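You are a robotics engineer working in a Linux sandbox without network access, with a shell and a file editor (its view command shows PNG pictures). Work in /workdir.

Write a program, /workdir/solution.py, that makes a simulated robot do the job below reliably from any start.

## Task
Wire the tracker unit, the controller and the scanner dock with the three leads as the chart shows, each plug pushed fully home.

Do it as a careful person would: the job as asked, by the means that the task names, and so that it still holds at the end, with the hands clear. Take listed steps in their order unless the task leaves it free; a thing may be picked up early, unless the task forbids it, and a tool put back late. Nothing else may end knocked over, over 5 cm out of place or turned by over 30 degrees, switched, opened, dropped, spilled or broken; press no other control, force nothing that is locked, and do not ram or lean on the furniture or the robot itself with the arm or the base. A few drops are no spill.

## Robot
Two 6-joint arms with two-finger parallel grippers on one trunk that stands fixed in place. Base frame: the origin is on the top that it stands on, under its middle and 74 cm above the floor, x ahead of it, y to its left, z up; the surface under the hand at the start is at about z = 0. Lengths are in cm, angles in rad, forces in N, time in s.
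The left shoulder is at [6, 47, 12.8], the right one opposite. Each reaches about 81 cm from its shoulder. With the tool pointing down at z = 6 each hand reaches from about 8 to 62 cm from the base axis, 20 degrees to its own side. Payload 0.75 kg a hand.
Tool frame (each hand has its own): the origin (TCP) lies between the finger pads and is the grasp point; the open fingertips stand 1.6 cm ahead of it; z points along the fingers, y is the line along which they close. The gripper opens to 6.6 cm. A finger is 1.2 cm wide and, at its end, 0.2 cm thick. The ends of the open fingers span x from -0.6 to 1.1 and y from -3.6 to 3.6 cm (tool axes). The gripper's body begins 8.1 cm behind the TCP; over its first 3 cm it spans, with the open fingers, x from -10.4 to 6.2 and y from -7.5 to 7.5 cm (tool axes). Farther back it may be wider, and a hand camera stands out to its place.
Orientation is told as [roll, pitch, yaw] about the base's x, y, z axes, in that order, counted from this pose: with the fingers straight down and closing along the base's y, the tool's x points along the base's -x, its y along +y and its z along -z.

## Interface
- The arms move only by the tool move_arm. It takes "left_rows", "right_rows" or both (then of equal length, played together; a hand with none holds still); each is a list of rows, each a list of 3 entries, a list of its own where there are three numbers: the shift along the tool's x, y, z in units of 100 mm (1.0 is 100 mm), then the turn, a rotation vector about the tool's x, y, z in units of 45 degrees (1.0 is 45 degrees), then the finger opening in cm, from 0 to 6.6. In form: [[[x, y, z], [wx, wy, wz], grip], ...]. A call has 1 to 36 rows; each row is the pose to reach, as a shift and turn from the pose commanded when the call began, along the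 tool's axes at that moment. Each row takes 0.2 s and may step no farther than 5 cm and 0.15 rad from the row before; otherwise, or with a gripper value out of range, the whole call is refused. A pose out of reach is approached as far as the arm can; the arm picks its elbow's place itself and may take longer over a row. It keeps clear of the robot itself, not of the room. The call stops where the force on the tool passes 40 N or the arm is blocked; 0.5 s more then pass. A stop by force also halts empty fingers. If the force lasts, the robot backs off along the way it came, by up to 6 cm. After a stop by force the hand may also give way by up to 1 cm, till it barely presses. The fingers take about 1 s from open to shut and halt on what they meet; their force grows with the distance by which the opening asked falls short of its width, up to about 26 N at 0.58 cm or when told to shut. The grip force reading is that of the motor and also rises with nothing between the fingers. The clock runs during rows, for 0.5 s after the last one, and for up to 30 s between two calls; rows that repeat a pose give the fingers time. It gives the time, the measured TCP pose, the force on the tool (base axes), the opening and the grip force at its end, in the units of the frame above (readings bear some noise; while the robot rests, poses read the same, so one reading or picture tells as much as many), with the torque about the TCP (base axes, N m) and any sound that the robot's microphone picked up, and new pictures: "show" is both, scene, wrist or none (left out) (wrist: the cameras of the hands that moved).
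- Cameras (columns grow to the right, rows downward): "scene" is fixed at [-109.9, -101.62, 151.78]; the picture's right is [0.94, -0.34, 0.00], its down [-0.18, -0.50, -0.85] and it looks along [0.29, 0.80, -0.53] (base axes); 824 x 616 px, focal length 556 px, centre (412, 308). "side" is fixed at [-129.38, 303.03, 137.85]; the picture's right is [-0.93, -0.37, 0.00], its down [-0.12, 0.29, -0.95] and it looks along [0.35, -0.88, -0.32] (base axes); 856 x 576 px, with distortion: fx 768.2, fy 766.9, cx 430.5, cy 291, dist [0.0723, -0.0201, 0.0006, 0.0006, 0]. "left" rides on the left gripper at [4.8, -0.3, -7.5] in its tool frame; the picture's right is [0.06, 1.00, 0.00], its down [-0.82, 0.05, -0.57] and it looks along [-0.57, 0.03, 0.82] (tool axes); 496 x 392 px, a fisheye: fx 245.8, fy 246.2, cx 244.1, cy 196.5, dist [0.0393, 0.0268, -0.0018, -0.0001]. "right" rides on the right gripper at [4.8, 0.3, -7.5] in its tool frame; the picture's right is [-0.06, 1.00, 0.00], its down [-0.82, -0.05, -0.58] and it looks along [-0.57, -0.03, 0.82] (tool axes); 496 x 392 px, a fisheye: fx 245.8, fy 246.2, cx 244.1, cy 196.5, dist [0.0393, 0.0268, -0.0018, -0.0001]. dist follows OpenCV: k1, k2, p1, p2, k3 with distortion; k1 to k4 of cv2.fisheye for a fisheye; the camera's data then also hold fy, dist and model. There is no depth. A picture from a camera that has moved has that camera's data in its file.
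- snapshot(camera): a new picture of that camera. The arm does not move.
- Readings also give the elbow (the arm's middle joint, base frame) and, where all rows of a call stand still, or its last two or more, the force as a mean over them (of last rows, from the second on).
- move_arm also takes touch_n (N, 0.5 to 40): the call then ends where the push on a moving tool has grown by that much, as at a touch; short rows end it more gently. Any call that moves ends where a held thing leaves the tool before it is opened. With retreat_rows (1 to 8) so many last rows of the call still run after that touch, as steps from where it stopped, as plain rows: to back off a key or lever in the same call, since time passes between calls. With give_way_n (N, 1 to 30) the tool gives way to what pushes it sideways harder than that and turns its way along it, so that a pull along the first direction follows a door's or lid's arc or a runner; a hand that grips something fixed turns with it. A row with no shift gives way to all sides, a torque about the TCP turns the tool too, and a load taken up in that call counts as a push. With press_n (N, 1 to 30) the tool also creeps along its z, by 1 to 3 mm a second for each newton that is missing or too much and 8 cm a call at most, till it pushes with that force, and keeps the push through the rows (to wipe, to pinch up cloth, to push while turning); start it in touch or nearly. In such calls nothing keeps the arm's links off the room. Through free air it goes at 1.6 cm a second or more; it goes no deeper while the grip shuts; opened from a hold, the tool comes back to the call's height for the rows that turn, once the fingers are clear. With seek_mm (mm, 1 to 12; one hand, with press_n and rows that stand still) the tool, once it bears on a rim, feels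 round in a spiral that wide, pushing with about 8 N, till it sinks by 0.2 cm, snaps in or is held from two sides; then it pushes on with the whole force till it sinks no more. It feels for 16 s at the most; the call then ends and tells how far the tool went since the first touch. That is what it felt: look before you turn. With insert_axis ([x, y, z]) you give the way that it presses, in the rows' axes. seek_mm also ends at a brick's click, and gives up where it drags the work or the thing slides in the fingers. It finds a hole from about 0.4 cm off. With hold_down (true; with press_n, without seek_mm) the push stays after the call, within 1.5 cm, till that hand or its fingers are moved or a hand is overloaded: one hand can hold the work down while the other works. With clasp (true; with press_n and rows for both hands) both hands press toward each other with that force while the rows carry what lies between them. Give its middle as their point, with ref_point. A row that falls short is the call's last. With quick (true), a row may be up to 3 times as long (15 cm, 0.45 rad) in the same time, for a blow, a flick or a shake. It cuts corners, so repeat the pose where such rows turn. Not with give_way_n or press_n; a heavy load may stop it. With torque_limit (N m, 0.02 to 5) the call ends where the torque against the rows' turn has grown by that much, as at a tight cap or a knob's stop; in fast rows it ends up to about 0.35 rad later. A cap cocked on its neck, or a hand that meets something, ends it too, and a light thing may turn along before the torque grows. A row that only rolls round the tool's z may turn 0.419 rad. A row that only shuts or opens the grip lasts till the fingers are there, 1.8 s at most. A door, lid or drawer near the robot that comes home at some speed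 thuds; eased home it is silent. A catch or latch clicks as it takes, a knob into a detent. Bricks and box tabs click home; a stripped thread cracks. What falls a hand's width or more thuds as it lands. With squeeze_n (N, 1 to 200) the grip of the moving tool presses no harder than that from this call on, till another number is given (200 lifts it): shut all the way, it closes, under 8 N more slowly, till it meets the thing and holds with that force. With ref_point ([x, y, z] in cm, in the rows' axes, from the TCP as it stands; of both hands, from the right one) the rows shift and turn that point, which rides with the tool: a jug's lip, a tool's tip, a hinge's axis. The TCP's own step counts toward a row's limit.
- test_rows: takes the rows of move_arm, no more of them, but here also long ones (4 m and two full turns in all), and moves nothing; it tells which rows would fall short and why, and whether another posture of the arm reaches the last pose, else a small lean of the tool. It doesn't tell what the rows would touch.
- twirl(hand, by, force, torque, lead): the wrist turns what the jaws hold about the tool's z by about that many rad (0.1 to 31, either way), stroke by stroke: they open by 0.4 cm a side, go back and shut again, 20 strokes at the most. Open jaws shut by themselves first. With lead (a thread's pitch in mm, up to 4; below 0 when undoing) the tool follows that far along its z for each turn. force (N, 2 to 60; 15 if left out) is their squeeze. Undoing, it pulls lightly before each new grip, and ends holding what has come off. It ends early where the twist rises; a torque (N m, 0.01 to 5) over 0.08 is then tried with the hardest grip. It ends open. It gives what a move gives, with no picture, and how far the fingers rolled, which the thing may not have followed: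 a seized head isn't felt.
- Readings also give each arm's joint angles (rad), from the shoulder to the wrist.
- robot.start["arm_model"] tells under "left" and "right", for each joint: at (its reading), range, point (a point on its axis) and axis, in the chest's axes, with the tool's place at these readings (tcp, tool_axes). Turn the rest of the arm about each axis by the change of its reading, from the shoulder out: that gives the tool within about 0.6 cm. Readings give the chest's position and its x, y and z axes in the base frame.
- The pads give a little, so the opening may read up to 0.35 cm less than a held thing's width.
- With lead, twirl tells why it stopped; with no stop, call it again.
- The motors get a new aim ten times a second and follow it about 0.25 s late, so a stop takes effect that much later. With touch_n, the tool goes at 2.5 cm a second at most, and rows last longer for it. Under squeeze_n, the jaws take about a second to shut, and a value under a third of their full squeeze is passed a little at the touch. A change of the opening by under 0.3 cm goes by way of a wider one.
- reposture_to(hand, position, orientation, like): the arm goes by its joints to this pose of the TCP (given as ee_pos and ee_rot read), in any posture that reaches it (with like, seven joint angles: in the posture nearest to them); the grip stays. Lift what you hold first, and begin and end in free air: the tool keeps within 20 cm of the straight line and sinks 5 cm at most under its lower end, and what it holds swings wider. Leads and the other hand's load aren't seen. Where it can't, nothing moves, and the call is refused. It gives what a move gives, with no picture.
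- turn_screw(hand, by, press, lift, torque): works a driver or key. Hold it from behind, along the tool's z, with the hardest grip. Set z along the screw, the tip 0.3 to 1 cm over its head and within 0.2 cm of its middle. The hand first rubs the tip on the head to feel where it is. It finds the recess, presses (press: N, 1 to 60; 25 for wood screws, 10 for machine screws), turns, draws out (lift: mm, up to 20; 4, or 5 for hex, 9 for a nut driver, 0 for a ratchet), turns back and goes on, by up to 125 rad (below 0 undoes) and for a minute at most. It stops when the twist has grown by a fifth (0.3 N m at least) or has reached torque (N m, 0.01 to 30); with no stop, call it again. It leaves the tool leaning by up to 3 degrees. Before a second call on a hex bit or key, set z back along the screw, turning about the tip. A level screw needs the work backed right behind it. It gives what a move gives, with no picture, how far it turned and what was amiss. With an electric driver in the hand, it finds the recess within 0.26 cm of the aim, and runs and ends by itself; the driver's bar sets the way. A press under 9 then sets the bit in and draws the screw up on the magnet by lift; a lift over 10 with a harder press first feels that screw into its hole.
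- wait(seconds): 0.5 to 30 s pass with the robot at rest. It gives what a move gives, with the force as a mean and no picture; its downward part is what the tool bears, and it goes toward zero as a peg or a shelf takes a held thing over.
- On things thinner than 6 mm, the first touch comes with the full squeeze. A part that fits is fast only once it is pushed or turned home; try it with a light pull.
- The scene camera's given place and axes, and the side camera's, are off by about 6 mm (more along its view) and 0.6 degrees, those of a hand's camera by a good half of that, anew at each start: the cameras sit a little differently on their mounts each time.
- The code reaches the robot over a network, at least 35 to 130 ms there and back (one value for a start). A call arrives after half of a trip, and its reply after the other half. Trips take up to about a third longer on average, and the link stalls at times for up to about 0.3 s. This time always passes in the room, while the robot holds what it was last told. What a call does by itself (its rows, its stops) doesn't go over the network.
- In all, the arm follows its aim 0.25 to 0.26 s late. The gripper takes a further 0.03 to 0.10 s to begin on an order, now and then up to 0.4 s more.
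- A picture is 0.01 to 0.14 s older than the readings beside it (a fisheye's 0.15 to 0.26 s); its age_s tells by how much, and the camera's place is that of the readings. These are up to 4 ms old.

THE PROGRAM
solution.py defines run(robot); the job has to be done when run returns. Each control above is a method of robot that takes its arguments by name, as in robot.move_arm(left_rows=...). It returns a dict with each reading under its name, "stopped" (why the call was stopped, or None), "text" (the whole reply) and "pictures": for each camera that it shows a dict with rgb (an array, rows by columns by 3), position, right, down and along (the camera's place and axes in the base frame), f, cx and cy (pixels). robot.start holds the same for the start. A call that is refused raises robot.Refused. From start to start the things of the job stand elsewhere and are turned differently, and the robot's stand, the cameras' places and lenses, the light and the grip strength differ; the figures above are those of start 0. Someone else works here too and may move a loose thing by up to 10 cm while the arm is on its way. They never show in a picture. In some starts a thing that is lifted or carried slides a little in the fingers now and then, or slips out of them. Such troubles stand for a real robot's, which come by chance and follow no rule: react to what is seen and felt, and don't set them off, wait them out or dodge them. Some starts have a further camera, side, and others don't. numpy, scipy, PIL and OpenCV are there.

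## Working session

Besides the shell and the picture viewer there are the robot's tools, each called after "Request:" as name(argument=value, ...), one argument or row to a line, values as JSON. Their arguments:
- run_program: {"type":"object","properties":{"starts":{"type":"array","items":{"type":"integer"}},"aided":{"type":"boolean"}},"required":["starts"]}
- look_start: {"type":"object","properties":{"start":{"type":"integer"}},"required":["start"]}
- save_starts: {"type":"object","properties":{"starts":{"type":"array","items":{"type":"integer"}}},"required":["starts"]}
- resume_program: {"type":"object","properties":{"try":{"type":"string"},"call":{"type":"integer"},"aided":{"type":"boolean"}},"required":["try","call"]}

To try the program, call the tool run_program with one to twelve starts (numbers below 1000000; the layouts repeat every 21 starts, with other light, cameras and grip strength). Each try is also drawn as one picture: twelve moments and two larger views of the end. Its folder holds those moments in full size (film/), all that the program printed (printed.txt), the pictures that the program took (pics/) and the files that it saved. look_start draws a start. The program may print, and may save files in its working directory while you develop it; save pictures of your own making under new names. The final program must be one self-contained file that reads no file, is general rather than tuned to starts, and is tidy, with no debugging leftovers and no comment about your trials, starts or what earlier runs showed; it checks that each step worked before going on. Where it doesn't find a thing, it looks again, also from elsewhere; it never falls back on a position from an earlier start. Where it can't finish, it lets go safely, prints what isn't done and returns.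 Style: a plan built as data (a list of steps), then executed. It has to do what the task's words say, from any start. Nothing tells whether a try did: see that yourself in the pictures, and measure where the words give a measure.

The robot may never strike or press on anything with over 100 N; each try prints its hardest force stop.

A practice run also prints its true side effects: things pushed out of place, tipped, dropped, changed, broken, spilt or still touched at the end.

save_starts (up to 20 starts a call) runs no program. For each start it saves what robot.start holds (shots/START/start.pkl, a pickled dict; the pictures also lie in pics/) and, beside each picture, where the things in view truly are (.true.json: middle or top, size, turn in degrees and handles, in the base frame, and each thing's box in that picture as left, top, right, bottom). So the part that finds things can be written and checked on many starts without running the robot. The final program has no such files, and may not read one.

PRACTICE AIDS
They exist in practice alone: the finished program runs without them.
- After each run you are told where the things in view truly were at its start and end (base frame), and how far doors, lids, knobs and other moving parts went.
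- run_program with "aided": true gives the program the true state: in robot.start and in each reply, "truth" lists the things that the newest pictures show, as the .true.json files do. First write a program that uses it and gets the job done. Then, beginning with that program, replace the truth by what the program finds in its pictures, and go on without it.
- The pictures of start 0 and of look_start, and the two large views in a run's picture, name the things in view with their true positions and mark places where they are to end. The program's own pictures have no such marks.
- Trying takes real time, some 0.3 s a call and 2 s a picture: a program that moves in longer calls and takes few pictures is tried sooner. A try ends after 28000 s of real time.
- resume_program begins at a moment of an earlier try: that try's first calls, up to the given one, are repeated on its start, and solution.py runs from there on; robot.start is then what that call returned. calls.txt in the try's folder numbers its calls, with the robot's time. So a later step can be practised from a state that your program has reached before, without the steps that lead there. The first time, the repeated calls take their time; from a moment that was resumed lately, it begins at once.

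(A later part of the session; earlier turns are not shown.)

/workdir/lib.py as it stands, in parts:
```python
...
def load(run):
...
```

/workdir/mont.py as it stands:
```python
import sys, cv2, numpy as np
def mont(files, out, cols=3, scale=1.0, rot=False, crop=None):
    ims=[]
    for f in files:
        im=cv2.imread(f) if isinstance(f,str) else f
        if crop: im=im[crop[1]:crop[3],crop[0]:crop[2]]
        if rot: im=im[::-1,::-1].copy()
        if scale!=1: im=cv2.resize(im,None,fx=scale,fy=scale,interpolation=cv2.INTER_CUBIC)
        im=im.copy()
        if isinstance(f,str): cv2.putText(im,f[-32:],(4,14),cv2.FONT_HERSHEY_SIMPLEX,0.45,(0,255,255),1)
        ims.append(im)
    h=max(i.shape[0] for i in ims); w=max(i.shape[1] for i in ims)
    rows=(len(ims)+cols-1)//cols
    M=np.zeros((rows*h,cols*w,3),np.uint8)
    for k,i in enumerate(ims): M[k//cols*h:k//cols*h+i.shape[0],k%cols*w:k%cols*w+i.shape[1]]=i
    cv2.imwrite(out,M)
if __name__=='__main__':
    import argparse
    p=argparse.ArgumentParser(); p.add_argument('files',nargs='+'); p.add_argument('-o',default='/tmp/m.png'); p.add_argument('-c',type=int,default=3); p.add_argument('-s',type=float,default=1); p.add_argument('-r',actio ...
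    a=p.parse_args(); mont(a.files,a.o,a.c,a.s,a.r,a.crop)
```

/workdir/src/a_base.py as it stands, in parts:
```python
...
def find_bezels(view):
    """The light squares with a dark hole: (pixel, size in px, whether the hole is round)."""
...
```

Request:
run_program(
  starts=[0,2,3,6,7,9,10,11,12,15,16,18],
)

```text
start 0: the program ran to its end; ended at 48 s after 41 calls; force stops 0; side effects: none; picture: runs/013_start0/film.png
truly, at the start (base frame, cm): blue lead middle [9.3, 27.5, 0.3]; blue plug middle [19.2, 38.4, 0.8], turned -97.0 degrees; blue plug middle [16.3, 14.6, 0.8], turned -97.0 degrees; green lead middle [14.6, -5.8, 0.3]; green plug middle [21.9, 6.4, 0.8], turned -85.0 degrees; green plug middle [23.9, -16.5, 0.8], turned -85.0 degrees; yellow lead middle [3.2, 17.3, 0.3]; yellow plug middle [21.8, 52.8, 0.8], turned -95.0 degrees; yellow plug middle [15.5, -20.9, 0.8], turned -95.0 degrees; wiring chart middle [57.3, 18.1, 13.3], turned -93.0 degrees
truly, at the end (base frame, cm): blue lead middle [9.3, 27.5, 0.3]; blue plug middle [19.2, 38.4, 0.8], turned -97.0 degrees; blue plug middle [16.3, 14.6, 0.8], turned -97.0 degrees; green lead middle [14.6, -5.8, 0.3]; green plug middle [21.9, 6.4, 0.8], turned -85.0 degrees; green plug middle [23.9, -16.5, 0.8], turned -85.0 degrees; yellow lead middle [3.2, 17.3, 0.3]; yellow plug middle [21.8, 52.8, 0.8], turned -95.0 degrees; yellow plug middle [15.5, -20.9, 0.8], turned -95.0 degrees; wiring chart middle [57.3, 18.1, 13.3], turned -93.0 degrees; lead carton middle [59.0, -37.0, 3.5], turned -96.0 degrees
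[  4.96  -0.03  -7.83 -35.4    0.31  86.42]
[  4.53   0.3   -6.75 -35.11  -0.13  93.76]
UNIT tracker unit [29.73 36.14  0.    0.    0.   -0.25]
UNIT controller [29.6   4.87  0.    0.    0.   -0.2 ]
UNIT scanner dock [ 29.5  -26.36   0.     0.     0.    -0.23]
err [-0.05 -0.56 -0.36 -2.81  2.02 -0.31]
err [-0.03 -0.33 -0.5  -2.23  2.59  0.33]
err [ 0.19 -0.33 -0.51 -2.15  2.74 -0.01]
err [-0.09  0.5  -0.27  2.88  1.49 -0.48]
err [-0.12  0.37 -0.41  2.38  1.95 -0.98]
err [ 0.1   0.36 -0.42  2.34  2.07 -0.72]
table view 107 [ 0.48 -0.77  0.26 -3.67  1.04  1.51]
    blue [17.31 14.55  0.48  1.61  3.9  -6.24] 1.0
    blue [20.41 38.42  0.74 -0.04  3.76 -2.75] 1.0
    green [23.12  6.29  0.69  0.1   1.26  4.24] 1.0
    green [ 25.01 -16.85   0.7    0.29   2.46   1.08] 1.0
    yellow [ 15.55 -21.22   0.61  -0.41   1.99  -8.49] 1.0
table view 0 [-0.03 -0.5  -0.4  -2.64  2.19 -0.15]
    blue [14.75 15.43  0.58  0.15  1.82 -7.59] 1.0
    blue [18.45 39.    0.67  0.2   0.75 -8.82] 1.0
    green [20.15  7.66  0.49  0.17  1.58  4.01] 0.9879518072289156
    yellow [20.69 53.57  0.69 -0.01 -0.46 -8.59] 1.0
table view 55 [ 0.67  0.51 -0.27  3.81  0.72 -2.04]
    blue [17.42 14.77  0.67 -0.12  1.21 -4.19] 0.978494623655914
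    green [23.21  6.5   0.62 -0.29 -1.22  4.36] 1.0
    green [ 25.25 -16.52   0.29   0.4    0.8    4.8 ] 0.9896907216494846
    yellow [ 15.8  -20.88   0.15  -0.37   3.3   -6.25] 0.9770114942528736
table view 0 [-0.08  0.46 -0.31  2.74  1.62 -0.61]
    green [ 22.65 -16.57   0.51   0.03   2.33   6.32] 0.98
    yellow [ 13.12 -20.74   0.57  -0.26   2.23  -2.96] 1.0
REACH SYNC [29.75 39.89] [0, 1.5, 3]
REACH DATA [29.71 32.39] [0, 1.5, 3]
REACH CAMERA [29.62  8.37] [0, 1.5, 3]
REACH SENSOR [29.57 -5.63] [0, 1.5, 3]
REACH POWER [ 29.51 -22.61] [0, 1.5, 3]
REACH TRIGGER [ 29.48 -30.11] [0, 1.5, 3]

start 2: the program ran to its end; ended at 43 s after 41 calls; force stops 0; side effects: none; picture: runs/013_start2/film.png
truly, at the start (base frame, cm): blue lead middle [7.3, 8.1, 0.3]; blue plug middle [12.7, 21.8, 0.8], turned -76.0 degrees; blue plug middle [18.4, -1.5, 0.8], turned -76.0 degrees; green lead middle [9.3, -27.1, 0.3]; green plug middle [13.8, -13.7, 0.8], turned -73.0 degrees; green plug middle [20.6, -35.7, 0.8], turned -73.0 degrees; yellow lead middle [3.3, -4.7, 0.3]; yellow plug middle [18.6, 32.4, 0.8], turned -90.0 degrees; yellow plug middle [19.2, -41.6, 0.8], turned -89.0 degrees; lead carton middle [59.0, -47.0, 3.5], turned -96.0 degrees
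truly, at the end (base frame, cm): blue lead middle [7.3, 8.1, 0.3]; blue plug middle [12.7, 21.8, 0.8], turned -76.0 degrees; blue plug middle [18.4, -1.5, 0.8], turned -76.0 degrees; green lead middle [9.3, -27.1, 0.3]; green plug middle [13.8, -13.7, 0.8], turned -73.0 degrees; green plug middle [20.6, -35.7, 0.8], turned -73.0 degrees; yellow lead middle [3.3, -4.7, 0.3]; yellow plug middle [18.6, 32.4, 0.8], turned -90.0 degrees; yellow plug middle [19.2, -41.6, 0.8], turned -89.0 degrees; lead carton middle [59.0, -47.0, 3.5], turned -96.0 degrees
[  4.72  -0.33  -7.6  -35.17   0.05  86.35]
[  4.71   0.16  -7.9  -35.23   0.1   93.72]
UNIT tracker unit [28.87 25.69  0.    0.    0.   -0.99]
UNIT controller [28.35 -5.53  0.    0.    0.   -0.92]
UNIT scanner dock [ 27.85 -36.76   0.     0.     0.    -0.93]
err [-0.15 -0.38 -0.44 -1.77  1.83 -0.37]
err [-0.3  -0.18 -0.4  -1.2   1.93  0.25]
err [-0.37 -0.11 -0.39 -1.14  2.12 -0.17]
err [ 0.3   0.02  0.4   0.61 -3.63 -2.88]
err [ 0.27  0.33  0.39  1.46 -3.71 -2.09]
err [ 0.26  0.33  0.33  1.5  -3.8  -2.63]
table view 43 [ 0.1  -0.58 -0.29 -2.79  1.86  0.24]
    blue [13.28 21.27  0.42  0.71  3.55 14.34] 0.9647058823529412
    blue [18.33 -2.17  0.27 -1.03  4.11 10.54] 0.963855421686747
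    green [ 13.29 -14.4    0.37  -0.31  -1.26  16.12] 0.9090909090909091
    yellow [18.48 31.61  0.41  0.08  1.87  1.3 ] 1.0
table view 0 [-0.2  -0.32 -0.43 -1.61  1.87 -0.22]
    blue [11.38 22.36  0.32 -0.31 -0.51 12.75] 0.7948717948717948
    yellow [16.87 32.88  0.33  0.42  0.92 -1.06] 1.0
table view 0 [ 0.26  0.31  0.36  1.45 -3.76 -2.44]
    blue [18.27  0.67  1.48 -0.47  2.89 16.83] 0.9795918367346939
    green [ 13.6  -12.04   0.57   0.03   1.15  17.91] 1.0
    green [ 20.7  -33.54   0.23   0.1    1.48  13.64] 0.9285714285714286
    yellow [ 18.34 -38.64   0.37   0.53  -2.57   4.17] 0.7976190476190477
table view 0 [ 0.29  0.11  0.4   0.85 -3.66 -2.7 ]
    green [14.31 -7.86  1.23 -0.05 -1.43 23.68] 0.7261904761904762
    green [ 21.55 -33.15   1.2   -0.09   0.71  18.32] 0.9896907216494846
    yellow [ 19.05 -39.24   0.64  -0.06   0.59   0.13] 0.9534883720930233
REACH SYNC [28.93 29.44] [0, 1.5, 3]
REACH DATA [28.81 21.94] [0, 1.5, 3]
REACH CAMERA [28.41 -2.03] [0, 1.5, 3]
REACH SENSOR [ 28.18 -16.03] [0, 1.5, 3]
REACH POWER [ 27.91 -33.01] [0, 1.5, 3]
REACH TRIGGER [ 27.79 -40.51] [0, 1.5, 3]

start 3: the program ran to its end; ended at 47 s after 41 calls; force stops 0; side effects: none; picture: runs/013_start3/film.png
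truly, at the start (base frame, cm): blue lead middle [9.1, 21.7, 0.3]; blue plug middle [13.9, 35.6, 0.8], turned -73.0 degrees; blue plug middle [20.8, 12.6, 0.8], turned -73.0 degrees; green lead middle [2.1, -6.5, 0.5]; green plug middle [6.7, 7.1, 0.8], turned -71.0 degrees; green plug middle [13.4, -14.8, 0.8], turned -72.0 degrees; yellow lead middle [5.3, 5.0, 0.3]; yellow plug middle [22.4, 41.2, 0.8], turned -93.0 degrees; yellow plug middle [19.1, -32.7, 0.8], turned -97.0 degrees; wiring chart middle [59.2, 3.4, 13.3], turned -91.0 degrees
truly, at the end (base frame, cm): blue lead middle [9.1, 21.7, 0.3]; blue plug middle [13.9, 35.6, 0.8], turned -73.0 degrees; blue plug middle [20.8, 12.6, 0.8], turned -73.0 degrees; green lead middle [2.1, -6.5, 0.5]; green plug middle [6.7, 7.1, 0.8], turned -71.0 degrees; green plug middle [13.4, -14.8, 0.8], turned -72.0 degrees; yellow lead middle [5.3, 5.0, 0.3]; yellow plug middle [22.4, 41.2, 0.8], turned -93.0 degrees; yellow plug middle [19.1, -32.7, 0.8], turned -97.0 degrees; lead carton middle [59.0, -37.0, 3.5], turned -96.0 degrees
[  4.67  -0.33  -7.54 -34.97   0.22  86.3 ]
[  4.7    0.51  -7.78 -34.89  -0.3   93.64]
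UNIT tracker unit [27.85 36.89  0.    0.    0.    0.35]
UNIT controller [28.04  5.71  0.    0.    0.    0.3 ]
UNIT scanner dock [ 28.19 -25.44   0.     0.     0.     0.22]
err [-0.39  0.26  0.42  1.89 -1.53 -4.12]
err [-0.53  0.08  0.37  1.31 -1.44 -4.64]
err [-0.62  0.1   0.37  1.43 -1.47 -4.37]
err [ 0.44 -0.07 -0.27 -1.08  1.07 -2.64]
err [ 0.61 -0.14 -0.11 -1.35  0.06 -2.83]
err [ 0.51 -0.23 -0.16 -1.37  0.01 -2.6 ]
table view 111 [-0.59  0.72 -0.15 -1.7  -1.85 -4.49]
    blue [13.46 36.15  0.59 -0.36 -1.6  15.98] 0.9770114942528736
    blue [20.3  13.26  0.57 -0.65 -1.59 16.74] 0.9886363636363636
    green [ 12.71 -14.94   0.41  -0.26  -1.45  18.29] 1.0
    yellow [21.04 42.02  0.42 -0.86 -1.67 -1.55] 0.9761904761904762
table view 91 [-0.68  0.71  0.06  0.63 -1.05 -4.15]
    blue [12.88 35.95  0.41 -1.4  -0.21 17.12] 0.9397590361445783
    blue [20.28 13.05  0.56 -0.16  0.99 15.29] 0.9878048780487805
    yellow [20.84 41.91  0.75 -0.01  1.31 -1.3 ] 1.0
table view 26 [ 0.24 -0.29 -0.6   0.48  2.53 -1.72]
    blue [20.71 14.3   0.9  -0.06 -1.35 15.71] 1.0
    green [ 6.24  9.06  0.63  0.    2.29 20.06] 0.9571428571428572
    green [ 12.94 -13.54   0.11   0.02  -2.05  17.86] 0.975
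    yellow [ 17.69 -30.63   0.18   0.78  -2.46  -6.15] 0.9772727272727273
table view 0 [ 0.48 -0.09 -0.23 -1.16  0.78 -2.68]
    green [ 15.09 -15.13   0.33   0.19  -1.28  18.8 ] 0.8863636363636364
    yellow [ 19.36 -32.64   0.26  -0.31  -2.86  -7.88] 0.9880952380952381
REACH SYNC [27.83 40.64] [0, 1.5, 3]
REACH DATA [27.87 33.14] [0, 1.5, 3]
REACH CAMERA [28.02  9.21] [0, 1.5, 3]
REACH SENSOR [28.1  -4.79] [0, 1.5, 3]
REACH POWER [ 28.18 -21.69] [0, 1.5, 3]
REACH TRIGGER [ 28.2  -29.19] [0, 1.5, 3]

start 6: the program ran to its end; ended at 44 s after 41 calls; force stops 0; side effects: none; picture: runs/013_start6/film.png
truly, at the start (base frame, cm): blue lead middle [2.7, 21.8, 0.4]; blue plug middle [14.7, 30.4, 0.8], turned -109.0 degrees; blue plug middle [6.8, 7.6, 0.8], turned -109.0 degrees; green lead middle [5.9, -12.9, 0.4]; green plug middle [14.8, -2.5, 0.8], turned -99.0 degrees; green plug middle [13.5, -25.6, 0.8], turned -100.0 degrees; yellow lead middle [8.0, 13.1, 0.3]; yellow plug middle [24.5, 49.5, 0.8], turned -91.0 degrees; yellow plug middle [22.9, -24.5, 0.8], turned -94.0 degrees; wiring chart middle [56.4, 8.5, 13.3], turned -90.0 degrees
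truly, at the end (base frame, cm): blue lead middle [2.7, 21.8, 0.4]; blue plug middle [14.7, 30.4, 0.8], turned -109.0 degrees; blue plug middle [6.8, 7.6, 0.8], turned -109.0 degrees; green lead middle [5.9, -12.9, 0.4]; green plug middle [14.8, -2.5, 0.8], turned -99.0 degrees; green plug middle [13.5, -25.6, 0.8], turned -100.0 degrees; yellow lead middle [8.0, 13.1, 0.3]; yellow plug middle [24.5, 49.5, 0.8], turned -91.0 degrees; yellow plug middle [22.9, -24.5, 0.8], turned -94.0 degrees; lead carton middle [59.0, -37.0, 3.5], turned -96.0 degrees
[  4.77  -0.37  -7.93 -35.03  -0.02  86.54]
[  5.01   0.22  -7.87 -35.35   0.05  93.61]
UNIT tracker unit [28.84 35.45  0.    0.    0.   -0.02]
UNIT controller [28.83  4.19  0.    0.    0.    0.05]
UNIT scanner dock [ 28.85 -27.03   0.     0.     0.     0.06]
err [ 0.08  0.26 -0.63  0.2   3.53  1.49]
err [ 0.5   0.66 -0.44  1.23  2.99  2.31]
err [ 0.74  0.69 -0.33  1.49  3.25  2.03]
err [-0.6  -0.39 -0.28  0.9   1.37  1.59]
err [-0.45 -0.6  -0.38  0.58  1.91  1.2 ]
err [-0.27 -0.62 -0.35  0.59  1.93  1.54]
table view 75 [ 0.41 -0.35  0.75 -0.08  4.53  0.62]
    blue [  6.41   6.86   0.68  -1.28  -0.29 -17.34] 0.875
    blue [ 14.4   30.16   0.69  -0.14   0.23 -19.2 ] 0.8024691358024691
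    green [15.26 -3.37  0.53 -0.22  1.32 -9.05] 1.0
table view 0 [ 0.21  0.37 -0.57  0.5   3.4   1.7 ]
    blue [  8.57  12.36   0.5   -0.2    0.11 -14.97] 0.6818181818181818
    blue [ 15.19  32.34   0.26  -1.89   3.47 -17.89] 0.963855421686747
table view 36 [ 0.26 -0.11 -0.06  2.9   1.41  0.75]
    blue [  6.85   6.98   0.58   0.78  -1.68 -19.43] 0.7746478873239436
    green [ 13.95 -26.47   0.5   -0.15   0.19  -9.7 ] 1.0
    green [15.15 -3.16  0.41  0.09  0.06 -8.57] 1.0
    yellow [ 22.47 -25.2    0.57   0.39  -0.6   -3.02] 0.9857142857142858
table view 0 [-0.55 -0.45 -0.31  0.81  1.52  1.5 ]
    green [ 11.99 -27.3    0.36  -0.09  -1.46  -9.96] 0.9746835443037974
    green [13.32 -5.95  0.82  0.01  0.2  -7.23] 0.6714285714285714
    yellow [ 20.83 -26.43   0.56  -0.14   0.36  -3.95] 0.7857142857142857
REACH SYNC [28.84 39.2 ] [0, 1.5, 3]
REACH DATA [28.84 31.7 ] [0, 1.5, 3]
REACH CAMERA [28.83  7.69] [0, 1.5, 3]
REACH SENSOR [28.84 -6.31] [0, 1.5, 3]
REACH POWER [ 28.85 -23.28] [0, 1.5, 3]
REACH TRIGGER [ 28.86 -30.78] [0, 1.5, 3]

start 7: the program ran to its end; ended at 42 s after 41 calls; force stops 0; side effects: none; picture: runs/013_start7/film.png
truly, at the start (base frame, cm): blue lead middle [6.3, 5.1, 0.3]; blue plug middle [19.8, 10.4, 0.8], turned -126.0 degrees; blue plug middle [6.8, -9.8, 0.8], turned -124.0 degrees; green lead middle [11.2, -13.3, 0.3]; green plug middle [21.4, -3.4, 0.8], turned -100.0 degrees; green plug middle [17.5, -26.1, 0.8], turned -100.0 degrees; yellow lead middle [7.4, -7.4, 0.3]; yellow plug middle [22.0, 29.9, 0.8], turned -87.0 degrees; yellow plug middle [23.4, -44.1, 0.8], turned -89.0 degrees
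truly, at the end (base frame, cm): blue lead middle [6.3, 5.1, 0.3]; blue plug middle [19.8, 10.4, 0.8], turned -126.0 degrees; blue plug middle [6.8, -9.8, 0.8], turned -124.0 degrees; green lead middle [11.2, -13.3, 0.3]; green plug middle [21.4, -3.4, 0.8], turned -100.0 degrees; green plug middle [17.5, -26.1, 0.8], turned -100.0 degrees; yellow lead middle [7.4, -7.4, 0.3]; yellow plug middle [22.0, 29.9, 0.8], turned -87.0 degrees; yellow plug middle [23.4, -44.1, 0.8], turned -89.0 degrees; lead carton middle [59.0, -47.0, 3.5], turned -96.0 degrees
[  4.44  -0.2   -6.76 -35.09   0.34  86.44]
[  4.7    0.08  -7.76 -35.48  -0.01  93.48]
UNIT tracker unit [29.33 26.62  0.    0.    0.   -0.79]
UNIT controller [28.92 -4.61  0.    0.    0.   -0.71]
UNIT scanner dock [ 28.54 -35.86   0.     0.     0.    -0.69]
err [-0.66 -0.23 -0.34 -3.93  2.23  0.24]
err [-0.77 -0.01 -0.53 -3.59  2.94  0.94]
err [-0.74  0.02 -0.52 -3.46  3.11  0.55]
err [ 0.41  0.11 -0.3  -1.11  0.09 -0.84]
err [ 0.75  0.05 -0.21 -1.06 -0.28 -0.8 ]
err [ 1.01  0.06 -0.21 -1.08 -0.26 -0.88]
table view 57 [-0.13 -0.34 -0.14 -4.6   1.    2.2 ]
    blue [  7.2   -9.03   0.85   1.61  -6.34 -29.5 ] 0.9571428571428572
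    blue [ 20.5   10.81   0.6    0.07  -1.41 -37.15] 0.9885057471264368
    green [ 22.    -3.04   0.66  -0.04   1.32 -11.69] 0.9285714285714286
    yellow [22.26 30.02  0.61 -0.41 -1.24  1.45] 0.8714285714285714
table view 0 [-0.69 -0.17 -0.4  -3.83  2.44  0.41]
    blue [ 16.92  10.93   0.79   0.11   4.25 -40.  ] 1.0
    yellow [19.18 30.45  0.65 -0.08  3.06  0.32] 1.0
table view 86 [ 0.49  0.2  -0.16 -0.95  0.07 -0.56]
    blue [ 20.19  11.26   0.53  -0.02  -0.41 -36.37] 0.7974683544303798
    green [ 17.69 -25.66   0.59   0.27   1.66 -12.15] 1.0
    yellow [ 22.3  -44.01   0.65  -0.44   0.8   -1.84] 1.0
table view 86 [-0.1   0.29 -0.06 -0.02  0.51 -0.24]
    green [ 17.63 -25.37   0.46  -0.09   2.47  -8.03] 1.0
    yellow [ 22.44 -43.73   0.69  -0.28   0.01   0.12] 1.0
REACH SYNC [29.38 30.37] [0, 1.5, 3]
REACH DATA [29.28 22.87] [0, 1.5, 3]
REACH CAMERA [28.97 -1.11] [0, 1.5, 3]
REACH SENSOR [ 28.79 -15.11] [0, 1.5, 3]
REACH POWER [ 28.58 -32.11] [0, 1.5, 3]
REACH TRIGGER [ 28.49 -39.61] [0, 1.5, 3]

start 9: the program ran to its end; ended at 47 s after 41 calls; force stops 0; side effects: none; picture: runs/013_start9/film.png
truly, at the start (base frame, cm): blue lead middle [12.0, 20.1, 0.3]; blue plug middle [23.7, 29.0, 0.8], turned -107.0 degrees; blue plug middle [16.6, 6.1, 0.8], turned -107.0 degrees; green lead middle [3.0, -4.0, 0.3]; green plug middle [5.6, 10.0, 0.8], turned -65.0 degrees; green plug middle [15.4, -10.8, 0.8], turned -65.0 degrees; yellow lead middle [1.8, 5.6, 0.3]; yellow plug middle [21.9, 40.5, 0.8], turned -97.0 degrees; yellow plug middle [12.9, -33.0, 0.8], turned -97.0 degrees; wiring chart middle [55.9, 6.4, 13.3], turned -93.0 degrees; lead carton middle [59.0, -37.0, 3.5], turned -96.0 degrees
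truly, at the end (base frame, cm): blue lead middle [12.0, 20.1, 0.3]; blue plug middle [23.7, 29.0, 0.8], turned -107.0 degrees; blue plug middle [16.6, 6.1, 0.8], turned -107.0 degrees; green lead middle [3.0, -4.0, 0.3]; green plug middle [5.6, 10.0, 0.8], turned -65.0 degrees; green plug middle [15.4, -10.8, 0.8], turned -65.0 degrees; yellow lead middle [1.8, 5.6, 0.3]; yellow plug middle [21.9, 40.5, 0.8], turned -97.0 degrees; yellow plug middle [12.9, -33.0, 0.8], turned -97.0 degrees; lead carton middle [59.0, -37.0, 3.5], turned -96.0 degrees
[  5.01  -0.42  -7.39 -35.45  -0.27  86.65]
[  4.83  -0.1   -6.81 -35.04  -0.2   93.38]
UNIT tracker unit [27.92 36.32  0.    0.    0.    0.26]
UNIT controller [28.08  5.07  0.    0.    0.    0.31]
UNIT scanner dock [ 28.25 -26.15   0.     0.     0.     0.35]
err [-0.14  0.53 -0.34  1.36 -0.22  0.25]
err [ 0.05  0.58 -0.26  1.39 -0.64  0.23]
err [ 0.18  0.55 -0.31  1.34 -0.6   0.16]
err [-0.17 -0.4  -0.6  -0.04  1.71 -0.45]
err [-0.03 -0.62 -0.42 -0.69  1.5  -1.02]
err [ 0.11 -0.64 -0.31 -0.68  1.5  -0.75]
table view 99 [-0.26  0.28 -0.18  1.94  0.08  0.2 ]
    blue [ 16.17   6.05   0.55  -2.7    1.19 -17.3 ] 0.9886363636363636
    blue [ 23.02  29.31   0.81  -0.07  -1.29 -16.91] 0.7428571428571429
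    green [ 14.99 -11.05   0.34  -0.12  -4.43  28.35] 0.9342105263157895
    yellow [20.19 41.36  0.68 -0.02  1.91 -2.34] 1.0
table view 81 [-0.66  0.24 -0.03  0.22  0.8  -0.04]
    blue [ 16.15   6.09   0.88   0.4   -3.6  -12.59] 0.6285714285714286
    yellow [20.37 40.64  0.55 -0.49  1.65 -6.71] 1.0
table view 37 [ 0.13 -0.04 -0.15  0.1   2.21  0.18]
    blue [ 16.13   6.14   0.43  -0.03  -1.71 -17.3 ] 0.8837209302325582
    green [ 5.31  9.78  0.59 -0.25 -1.28 22.96] 0.8714285714285714
    green [ 15.27 -10.77   0.29   0.23   1.54  26.58] 1.0
    yellow [ 11.93 -33.08   0.44  -0.36   1.03  -7.76] 1.0
table view 0 [-0.12 -0.46 -0.55 -0.22  1.65 -0.59]
    green [ 15.35 -13.3    0.37  -0.     8.45  34.96] 1.0
    yellow [ 11.48 -34.18   0.18  -0.08  -2.07  -6.66] 0.881578947368421
REACH SYNC [27.91 40.07] [0, 1.5, 3]
REACH DATA [27.94 32.57] [0, 1.5, 3]
REACH CAMERA [28.06  8.57] [0, 1.5, 3]
REACH SENSOR [28.14 -5.43] [0, 1.5, 3]
REACH POWER [ 28.23 -22.4 ] [0, 1.5, 3]
REACH TRIGGER [ 28.28 -29.9 ] [0, 1.5, 3]

start 10: the program crashed; ended at 40 s after 23 calls; force stops 0; side effects: none; picture: runs/013_start10/film.png
truly, at the start (base frame, cm): blue lead middle [3.2, 19.6, 0.4]; blue plug middle [10.8, 31.8, 0.8], turned -88.0 degrees; blue plug middle [12.9, 8.5, 0.8], turned -86.0 degrees; green lead middle [11.4, -9.6, 0.3]; green plug middle [22.8, -1.1, 0.8], turned -108.0 degrees; green plug middle [15.8, -23.1, 0.8], turned -108.0 degrees; yellow lead middle [7.6, -9.2, 0.3]; yellow plug middle [19.0, 29.3, 0.8], turned -85.0 degrees; yellow plug middle [27.1, -44.3, 0.8], turned -84.0 degrees; wiring chart middle [57.9, -2.4, 13.3], turned -82.0 degrees; lead carton middle [59.0, -37.0, 3.5], turned -96.0 degrees
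truly, at the end (base frame, cm): blue lead middle [3.2, 19.6, 0.4]; blue plug middle [10.8, 31.8, 0.8], turned -88.0 degrees; blue plug middle [12.9, 8.5, 0.8], turned -86.0 degrees; green lead middle [11.4, -9.6, 0.3]; green plug middle [22.8, -1.1, 0.8], turned -108.0 degrees; green plug middle [15.8, -23.1, 0.8], turned -108.0 degrees; yellow lead middle [7.6, -9.2, 0.3]; yellow plug middle [19.0, 29.3, 0.8], turned -85.0 degrees; yellow plug middle [27.1, -44.3, 0.8], turned -84.0 degrees; lead carton middle [59.0, -37.0, 3.5], turned -96.0 degrees
[  4.82  -0.58  -7.96 -35.11   0.18  86.36]
[  4.52   0.17  -8.17 -34.9    0.13  92.37]
Traceback (most recent call last):
  File "solution.py", line 791, in run
    try: exp(robot)
         ~~~^^^^^^^
  File "solution.py", line 808, in exp
    bench.survey(G)
    ~~~~~~~~~~~~^^^
  File "solution.py", line 350, in survey
    raise Trouble("not found: " + ", ".join(missing))
<run_path>.Trouble: not found: scanner dock

start 11: the program ran to its end; ended at 44 s after 41 calls; force stops 0; side effects: none; picture: runs/013_start11/film.png
truly, at the start (base frame, cm): blue lead middle [7.9, 20.5, 0.3]; blue plug middle [10.7, 35.0, 0.8], turned -65.0 degrees; blue plug middle [20.6, 13.1, 0.8], turned -65.0 degrees; green lead middle [6.9, -9.7, 0.5]; green plug middle [13.6, 2.3, 0.9], turned -88.0 degrees; green plug middle [16.9, -20.4, 0.9], turned -87.0 degrees; yellow lead middle [11.4, -3.8, 0.3]; yellow plug middle [22.8, 34.4, 0.8], turned -85.0 degrees; yellow plug middle [31.4, -39.1, 0.8], turned -84.0 degrees; wiring chart middle [58.2, -0.2, 13.3], turned -81.0 degrees; lead carton middle [59.0, -37.0, 3.5], turned -96.0 degrees
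truly, at the end (base frame, cm): blue lead middle [7.9, 20.5, 0.3]; blue plug middle [10.7, 35.0, 0.8], turned -65.0 degrees; blue plug middle [20.6, 13.1, 0.8], turned -65.0 degrees; green lead middle [6.9, -9.7, 0.5]; green plug middle [13.6, 2.3, 0.9], turned -88.0 degrees; green plug middle [16.9, -20.4, 0.9], turned -87.0 degrees; yellow lead middle [11.4, -3.8, 0.3]; yellow plug middle [22.8, 34.4, 0.8], turned -85.0 degrees; yellow plug middle [31.4, -39.1, 0.8], turned -84.0 degrees; lead carton middle [59.0, -37.0, 3.5], turned -96.0 degrees
[  5.17  -0.12  -8.02 -35.3    0.03  85.99]
[  5.15   0.39  -8.11 -35.18  -0.03  93.63]
UNIT tracker unit [28.78 36.18  0.    0.    0.    0.11]
UNIT controller [28.85  4.92  0.    0.    0.    0.17]
UNIT scanner dock [ 28.95 -26.3    0.     0.     0.     0.23]
err [-0.13  0.06 -0.33 -0.26  1.56 -0.22]
err [ 0.07  0.23 -0.36  0.12  1.58  0.12]
err [ 0.24  0.26 -0.36  0.18  1.74 -0.12]
err [-0.25  0.01 -0.38 -0.12  1.43  1.74]
err [-0.03 -0.28 -0.41 -0.47  1.78  1.4 ]
err [ 0.11 -0.27 -0.43 -0.54  1.85  1.63]
table view 89 [ 0.04 -0.19  0.2  -1.36  1.36 -0.1 ]
    blue [10.92 34.96  0.95  0.02 -1.68 24.83] 1.0
    blue [20.96 13.08  0.6  -0.22 -1.99 25.29] 1.0
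    green [13.84  2.09  0.51  0.02  1.68  2.88] 1.0
    green [ 17.37 -20.63   0.54   0.02  -0.98   6.25] 1.0
    yellow [22.15 34.55  0.76  0.15  0.79  6.75] 1.0
table view 89 [ 0.07 -0.35  0.11 -2.39  0.29 -0.13]
    blue [10.45 34.64  0.59 -0.5  -3.73 24.7 ] 0.9135802469135802
    blue [20.83 12.68  0.57 -0.43  8.65 15.42] 0.9425287356321839
    yellow [22.17 34.21  0.75  0.43  3.36  4.29] 1.0
table view 36 [0.34 0.26 0.12 2.07 1.65 1.43]
    blue [20.93 12.91  0.61 -0.15  2.64 27.43] 0.9897959183673469
    green [13.94  2.23  0.6   0.01 -0.    2.19] 1.0
    green [ 17.44 -20.6    0.56   0.18   0.23   4.12] 1.0
table view 0 [-0.18 -0.07 -0.39 -0.22  1.53  1.66]
    green [ 16.34 -22.41   0.31   0.01   1.35   1.58] 0.9883720930232558
    yellow [ 29.96 -40.59   0.37  -0.2    3.13   6.36] 1.0
REACH SYNC [28.77 39.93] [0, 1.5, 3]
REACH DATA [28.78 32.43] [0, 1.5, 3]
REACH CAMERA [28.84  8.42] [0, 1.5, 3]
REACH SENSOR [28.88 -5.58] [0, 1.5, 3]
REACH POWER [ 28.94 -22.55] [0, 1.5, 3]
REACH TRIGGER [ 28.97 -30.05] [0, 1.5, 3]

start 12: the program ran to its end; ended at 47 s after 41 calls; force stops 0; side effects: none; picture: runs/013_start12/film.png
truly, at the start (base frame, cm): blue lead middle [9.3, 24.6, 0.3]; blue plug middle [22.6, 31.0, 0.8], turned -119.0 degrees; blue plug middle [11.0, 10.0, 0.8], turned -119.0 degrees; green lead middle [8.9, -8.6, 0.3]; green plug middle [18.4, 1.9, 0.8], turned -96.0 degrees; green plug middle [15.8, -21.0, 0.8], turned -96.0 degrees; yellow lead middle [0.5, 0.3, 0.3]; yellow plug middle [17.3, 36.7, 0.8], turned -92.0 degrees; yellow plug middle [14.8, -37.3, 0.8], turned -92.0 degrees; wiring chart middle [56.8, 4.7, 13.3], turned -89.0 degrees; lead carton middle [59.0, -37.0, 3.5], turned -96.0 degrees
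truly, at the end (base frame, cm): blue lead middle [9.3, 24.6, 0.3]; blue plug middle [22.6, 31.0, 0.8], turned -119.0 degrees; blue plug middle [11.0, 10.0, 0.8], turned -119.0 degrees; green lead middle [8.9, -8.6, 0.3]; green plug middle [18.4, 1.9, 0.8], turned -96.0 degrees; green plug middle [15.8, -21.0, 0.8], turned -96.0 degrees; yellow lead middle [0.5, 0.3, 0.3]; yellow plug middle [17.3, 36.7, 0.8], turned -92.0 degrees; yellow plug middle [14.8, -37.3, 0.8], turned -92.0 degrees; lead carton middle [59.0, -37.0, 3.5], turned -96.0 degrees
[  4.55  -0.22  -6.98 -35.58   0.03  86.15]
[  4.73   0.39  -7.18 -35.33   0.33  93.55]
UNIT tracker unit [27.29 36.18  0.    0.    0.    0.65]
UNIT controller [27.69  4.94  0.    0.    0.    0.78]
UNIT scanner dock [ 28.15 -26.35   0.     0.     0.     1.  ]
err [-0.52 -0.83  0.48  1.41 -3.88 -2.25]
err [-0.68 -1.16  0.31  0.61 -3.59 -3.05]
err [-0.75 -1.1   0.23  0.33 -3.82 -2.62]
err [ 0.38  0.39  0.48  0.5  -3.63  0.44]
err [ 0.91  1.54 -0.47 -2.46 -2.26 -1.88]
err [ 0.67  1.17 -0.36 -0.59 -1.25 -1.26]
table view 103 [-0.8  -0.22 -0.78  0.86 -4.25 -1.72]
    blue [  9.79   9.81   0.41  -3.19   3.61 -27.41] 0.8142857142857143
    blue [ 21.4   31.06   0.49   0.15   0.97 -26.57] 0.9882352941176471
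    green [17.7   1.63  0.67 -0.    1.19 -6.65] 1.0
    yellow [15.19 36.59  0.49 -0.18  0.91  1.27] 1.0
table view 39 [-1.67 -0.75  0.18  0.93 -3.57 -2.97]
    yellow [14.8  34.83  0.74  0.07  2.01 -3.01] 1.0
table view 41 [ 0.01  0.25 -1.2  -2.62 -2.94 -0.48]
    blue [ 10.36   9.69   0.51   0.4   -5.82 -31.7 ] 0.7714285714285715
    green [ 15.76 -21.14   0.3    0.3    2.25  -6.38] 1.0
    green [17.89  1.8   0.31  0.16  0.4  -5.12] 1.0
    yellow [ 13.86 -37.17   0.62   0.31   1.1    1.2 ] 0.8148148148148148
table view 0 [ 0.52  0.69  0.21 -0.24 -3.17 -0.19]
    green [ 16.12 -17.66   1.    -0.04   1.4   -2.6 ] 1.0
    yellow [ 14.28 -35.05   0.51   0.03   1.43  -0.58] 0.9390243902439024
REACH SYNC [27.25 39.93] [0, 1.5, 3]
REACH DATA [27.33 32.43] [0, 1.5, 3]
REACH CAMERA [27.64  8.44] [0, 1.5, 3]
REACH SENSOR [27.83 -5.56] [0, 1.5, 3]
REACH POWER [ 28.09 -22.6 ] [0, 1.5, 3]
REACH TRIGGER [ 28.22 -30.1 ] [0, 1.5, 3]

start 15: the program ran to its end; ended at 47 s after 41 calls; force stops 0; side effects: none; picture: runs/013_start15/film.png
truly, at the start (base frame, cm): blue lead middle [10.2, 21.0, 0.3]; blue plug middle [14.8, 35.0, 0.8], turned -73.0 degrees; blue plug middle [21.9, 12.0, 0.8], turned -73.0 degrees; green lead middle [7.9, -9.8, 0.3]; green plug middle [10.6, 4.1, 0.8], turned -66.0 degrees; green plug middle [20.3, -16.7, 0.8], turned -65.0 degrees; yellow lead middle [5.8, 14.1, 0.3]; yellow plug middle [20.8, 51.4, 0.8], turned -89.0 degrees; yellow plug middle [21.9, -22.6, 0.8], turned -89.0 degrees; wiring chart middle [56.8, 1.5, 13.3], turned -91.0 degrees
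truly, at the end (base frame, cm): blue lead middle [10.2, 21.0, 0.3]; blue plug middle [14.8, 35.0, 0.8], turned -73.0 degrees; blue plug middle [21.9, 12.0, 0.8], turned -73.0 degrees; green lead middle [7.9, -9.8, 0.3]; green plug middle [10.6, 4.1, 0.8], turned -66.0 degrees; green plug middle [20.3, -16.7, 0.8], turned -65.0 degrees; yellow lead middle [5.8, 14.1, 0.3]; yellow plug middle [20.8, 51.4, 0.8], turned -89.0 degrees; yellow plug middle [21.9, -22.6, 0.8], turned -89.0 degrees; lead carton middle [59.0, -37.0, 3.5], turned -96.0 degrees
[  4.97  -0.08  -7.51 -34.98   0.14  86.5 ]
[  4.69   0.27  -7.57 -35.08   0.04  93.73]
UNIT tracker unit [29.29 35.66  0.    0.    0.   -1.16]
UNIT controller [28.67  4.45  0.    0.    0.   -1.13]
UNIT scanner dock [ 28.04 -26.69   0.     0.     0.    -1.22]
err [-0.11 -0.27 -0.64 -2.5   3.06  1.64]
err [-0.15  0.14 -0.67 -1.8   3.07  2.34]
err [-0.21  0.13 -0.63 -1.6   3.26  1.96]
err [ 0.15 -0.17  0.26  0.06 -1.46 -1.62]
err [ 0.12  0.14  0.28  0.05 -2.   -1.49]
err [ 0.21  0.03  0.2   0.17 -2.24 -1.63]
table view 92 [-0.09 -0.81  0.27 -1.08  2.44  2.77]
    blue [15.39 34.84  0.86 -0.31 -2.05 15.75] 0.9795918367346939
    blue [22.28 11.64  0.58 -0.41 -0.28 16.65] 0.9797979797979798
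    green [10.71  3.82  0.33 -0.01 -4.51 24.5 ] 0.918918918918919
    green [ 20.14 -17.16   0.36   0.01  -1.97  24.97] 0.974025974025974
    yellow [ 20.84 -22.45   0.81  -0.01  -0.64  -0.9 ] 0.5285714285714286
table view 0 [-0.13 -0.16 -0.64 -2.29  3.07  1.81]
    blue [13.74 35.81  0.33 -2.21  1.55 15.56] 0.9285714285714286
    blue [20.21 13.35  0.35  0.01  6.67  9.34] 0.9767441860465116
    green [   9.15    6.36    0.85    0.21   -4.26 -142.11] 0.6285714285714286
    yellow [19.73 52.09  0.47 -0.42 -0.53 -2.06] 0.9883720930232558
table view 42 [ 0.36 -0.34 -0.86 -1.99 -1.3  -1.12]
    blue [22.32 11.67  0.43  0.01 -0.06 17.14] 1.0
    green [11.08  4.    0.51 -0.17 -0.26 23.93] 0.9534883720930233
    green [ 20.49 -16.91   0.23   0.01  -0.86  24.64] 0.9318181818181818
    yellow [ 21.03 -22.77   0.42   0.43  -0.06   1.01] 0.8857142857142857
table view 0 [ 0.14 -0.09  0.26  0.07 -1.63 -1.59]
    green [ 21.45 -14.37   1.08   0.42  -5.03  21.93] 0.9574468085106383
    yellow [ 21.81 -20.87   1.08  -0.1    0.05   1.43] 0.96875
REACH SYNC [29.37 39.41] [0, 1.5, 3]
REACH DATA [29.21 31.91] [0, 1.5, 3]
REACH CAMERA [28.74  7.95] [0, 1.5, 3]
REACH SENSOR [28.47 -6.05] [0, 1.5, 3]
REACH POWER [ 28.12 -22.94] [0, 1.5, 3]
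REACH TRIGGER [ 27.97 -30.43] [0, 1.5, 3]

start 16: the program ran to its end; ended at 44 s after 41 calls; force stops 0; side effects: none; picture: runs/013_start16/film.png
truly, at the start (base frame, cm): blue lead middle [10.4, 25.1, 0.3]; blue plug middle [23.3, 32.2, 0.8], turned -116.0 degrees; blue plug middle [12.9, 10.6, 0.8], turned -116.0 degrees; green lead middle [11.2, -5.7, 0.3]; green plug middle [19.5, 5.8, 0.8], turned -90.0 degrees; green plug middle [19.6, -17.3, 0.8], turned -90.0 degrees; yellow lead middle [7.3, 12.4, 0.3]; yellow plug middle [24.9, 48.5, 0.8], turned -93.0 degrees; yellow plug middle [20.7, -25.4, 0.8], turned -93.0 degrees; wiring chart middle [61.5, 0.5, 13.3], turned -90.0 degrees; lead carton middle [59.0, -37.0, 3.5], turned -96.0 degrees
truly, at the end (base frame, cm): blue lead middle [10.4, 25.1, 0.3]; blue plug middle [23.3, 32.2, 0.8], turned -116.0 degrees; blue plug middle [12.9, 10.6, 0.8], turned -116.0 degrees; green lead middle [11.2, -5.7, 0.3]; green plug middle [19.5, 5.8, 0.8], turned -90.0 degrees; green plug middle [19.6, -17.3, 0.8], turned -90.0 degrees; yellow lead middle [7.3, 12.4, 0.3]; yellow plug middle [24.9, 48.5, 0.8], turned -93.0 degrees; yellow plug middle [20.7, -25.4, 0.8], turned -93.0 degrees; lead carton middle [59.0, -37.0, 3.5], turned -96.0 degrees
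[  4.66  -0.41  -7.   -35.25  -0.01  86.43]
[  5.05   0.13  -6.81 -35.18  -0.43  93.51]
UNIT tracker unit [29.22 39.7   0.    0.    0.   -0.41]
UNIT controller [28.96  1.39  0.    0.    0.   -0.45]
UNIT scanner dock [ 28.67 -29.77   0.     0.     0.    -0.56]
err [ 0.24  2.41  1.16 -1.99 -3.2  -2.52]
err [-0.26  2.17  1.05 -2.59 -2.27 -3.2 ]
err [-0.42  2.03  1.14 -2.47 -2.25 -2.69]
err [ 0.43 -2.37  0.52 -0.78 -3.52  3.58]
err [ 0.07 -2.08  0.27 -0.25 -3.05  4.23]
err [-0.06 -2.16  0.18 -0.09 -3.43  3.86]
table view 58 [ 0.84  2.88  0.14 -1.14 -3.98 -0.66]
    blue [ 13.23  14.28   0.36  -1.81   4.62 -27.78] 0.9186046511627907
    blue [ 24.06  35.81   0.57  -0.02  -4.45 -29.65] 0.7619047619047619
    green [ 19.88 -14.08   0.59  -0.22   0.13  -2.28] 1.0
    green [20.17  9.22  0.48  0.09  2.7  -1.74] 1.0
table view 41 [ 0.7   2.66  0.77 -0.84 -4.49 -1.69]
    blue [ 12.24  10.77   1.03   0.44  -4.18 -24.1 ] 0.6571428571428571
    yellow [24.75 50.32  0.85  0.08 -0.74 -3.27] 0.9436619718309859
table view 50 [ 0.56 -2.84 -1.14 -0.03 -3.72  2.36]
    blue [ 13.18   7.63   0.37  -0.44   0.83 -23.85] 0.7375
    green [ 20.17 -20.64   0.18   0.73   0.34  -0.54] 1.0
    green [20.4   2.52  0.33 -0.43 -2.21 -1.11] 0.989010989010989
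    yellow [ 20.16 -28.78   0.24  -0.87  -1.28  -3.02] 0.9891304347826086
table view 0 [ 0.32 -2.29  0.44 -0.62 -3.4   3.75]
    green [ 19.86 -17.54   1.11  -0.16   3.99   6.27] 0.9795918367346939
    yellow [ 20.08 -26.1    0.82   0.04   2.16  -0.25] 0.9438202247191011
REACH SYNC [29.25 43.45] [0, 1.5, 3]
REACH DATA [29.2  35.95] [0, 1.5, 3]
REACH CAMERA [28.98  4.89] [0, 1.5, 3]
REACH SENSOR [28.87 -9.11] [0, 1.5, 3]
REACH POWER [ 28.7  -26.02] [0, 1.5, 3]
REACH TRIGGER [ 28.63 -33.52] [0, 1.5, 3]

start 18: the program ran to its end; ended at 42 s after 41 calls; force stops 0; side effects: none; picture: runs/013_start18/film.png
truly, at the start (base frame, cm): blue lead middle [2.8, 5.0, 0.3]; blue plug middle [8.4, 19.1, 0.8], turned -74.0 degrees; blue plug middle [13.7, -4.4, 0.8], turned -73.0 degrees; green lead middle [6.4, -27.3, 0.3]; green plug middle [7.3, -12.8, 0.8], turned -54.0 degrees; green plug middle [19.3, -32.5, 0.8], turned -55.0 degrees; yellow lead middle [1.8, -11.8, 0.3]; yellow plug middle [14.7, 27.8, 0.8], turned -77.0 degrees; yellow plug middle [22.8, -45.8, 0.8], turned -86.0 degrees
truly, at the end (base frame, cm): blue lead middle [2.8, 5.0, 0.3]; blue plug middle [8.4, 19.1, 0.8], turned -74.0 degrees; blue plug middle [13.7, -4.4, 0.8], turned -73.0 degrees; green lead middle [6.4, -27.3, 0.3]; green plug middle [7.3, -12.8, 0.8], turned -54.0 degrees; green plug middle [19.3, -32.5, 0.8], turned -55.0 degrees; yellow lead middle [1.8, -11.8, 0.3]; yellow plug middle [14.7, 27.8, 0.8], turned -77.0 degrees; yellow plug middle [22.8, -45.8, 0.8], turned -86.0 degrees
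[  4.72   0.11  -7.   -35.57   0.36  86.5 ]
[  4.84   0.08  -8.01 -35.06   0.1   93.56]
UNIT tracker unit [27.31 26.63  0.    0.    0.    1.7 ]
UNIT controller [28.2  -4.55  0.    0.    0.    1.61]
UNIT scanner dock [ 29.06 -35.73   0.     0.     0.     1.52]
err [ 0.57  0.21  0.67  3.12 -5.58 -0.55]
err [ 0.38 -0.62  0.84  2.23 -6.51 -1.34]
err [ 0.29 -0.46  0.73  1.86 -6.81 -0.68]
err [-0.08  0.46 -0.35  1.46  1.43  0.98]
err [-0.44  0.22 -0.43  1.01  1.54  0.62]
err [-0.72  0.19 -0.52  0.93  1.69  0.82]
table view 20 [-0.41 -0.57 -0.5   3.35 -6.29 -1.75]
    blue [12.73 -6.65  0.72  0.29 -3.44 19.43] 0.8860759493670886
    yellow [12.8  25.88  0.34  0.01  0.   15.54] 1.0
table view 0 [ 0.51 -0.01  0.71  2.85 -5.85 -0.73]
    yellow [15.42 24.17  0.8   0.06  2.52 11.62] 1.0
table view 77 [-0.34  0.32  0.21  2.7   1.34  0.42]
    blue [ 6.79 19.78  0.78 -0.01 -0.26 18.96] 1.0
    blue [13.02 -4.18  0.47  1.33  4.32 21.4 ] 0.9772727272727273
    green [  6.91 -13.08   0.46   0.    -1.28  38.79] 0.9473684210526315
    green [ 19.76 -32.58   0.33  -0.1   -3.75  38.76] 0.972972972972973
    yellow [  22.94  -44.92    0.77   -0.24   -2.51 -154.62] 0.5714285714285714
table view 85 [ 0.51  0.71 -0.04  2.67 -0.54  0.2 ]
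    blue [13.16 -3.75  0.6  -0.2  -0.3  20.2 ] 1.0
    green [  7.2  -12.55   0.65  -0.27   0.29  39.9 ] 0.9895833333333334
    green [ 19.89 -32.07   0.6   -0.4    0.89  37.03] 0.98989898989899
    yellow [ 22.79 -45.59   0.65   0.16  -1.46   5.71] 0.8
REACH SYNC [27.2  30.38] [0, 1.5, 3]
REACH DATA [27.42 22.88] [0, 1.5, 3]
REACH CAMERA [28.1  -1.05] [0, 1.5, 3]
REACH SENSOR [ 28.49 -15.05] [0, 1.5, 3]
REACH POWER [ 28.96 -31.98] [0, 1.5, 3]
REACH TRIGGER [ 29.16 -39.48] [0, 1.5, 3]
```

```bash
cd /workdir; python3 - <<'E'
from lib import *
fs=[]
for s in (10,12,16):
    st,log,views=load(f'013_start{s}')
    ks=sorted(views)
    for k in ks[5:8]:
        v=views[k]; im=v.rgb[...,::-1].copy()
        for p,sz,r in find_bezels(v): cv2.circle(im,tuple(int(x) for x in p),int(sz),(0,0,255) if r else (0,255,0),1)
        cv2.imwrite(f'/tmp/s{s}_{k}.png',im); fs.append(f'/tmp/s{s}_{k}.png')
os.system('python3 mont.py -r -c 3 -o /tmp/a.png '+' '.join(fs))
E
```

```text
(no output)
```

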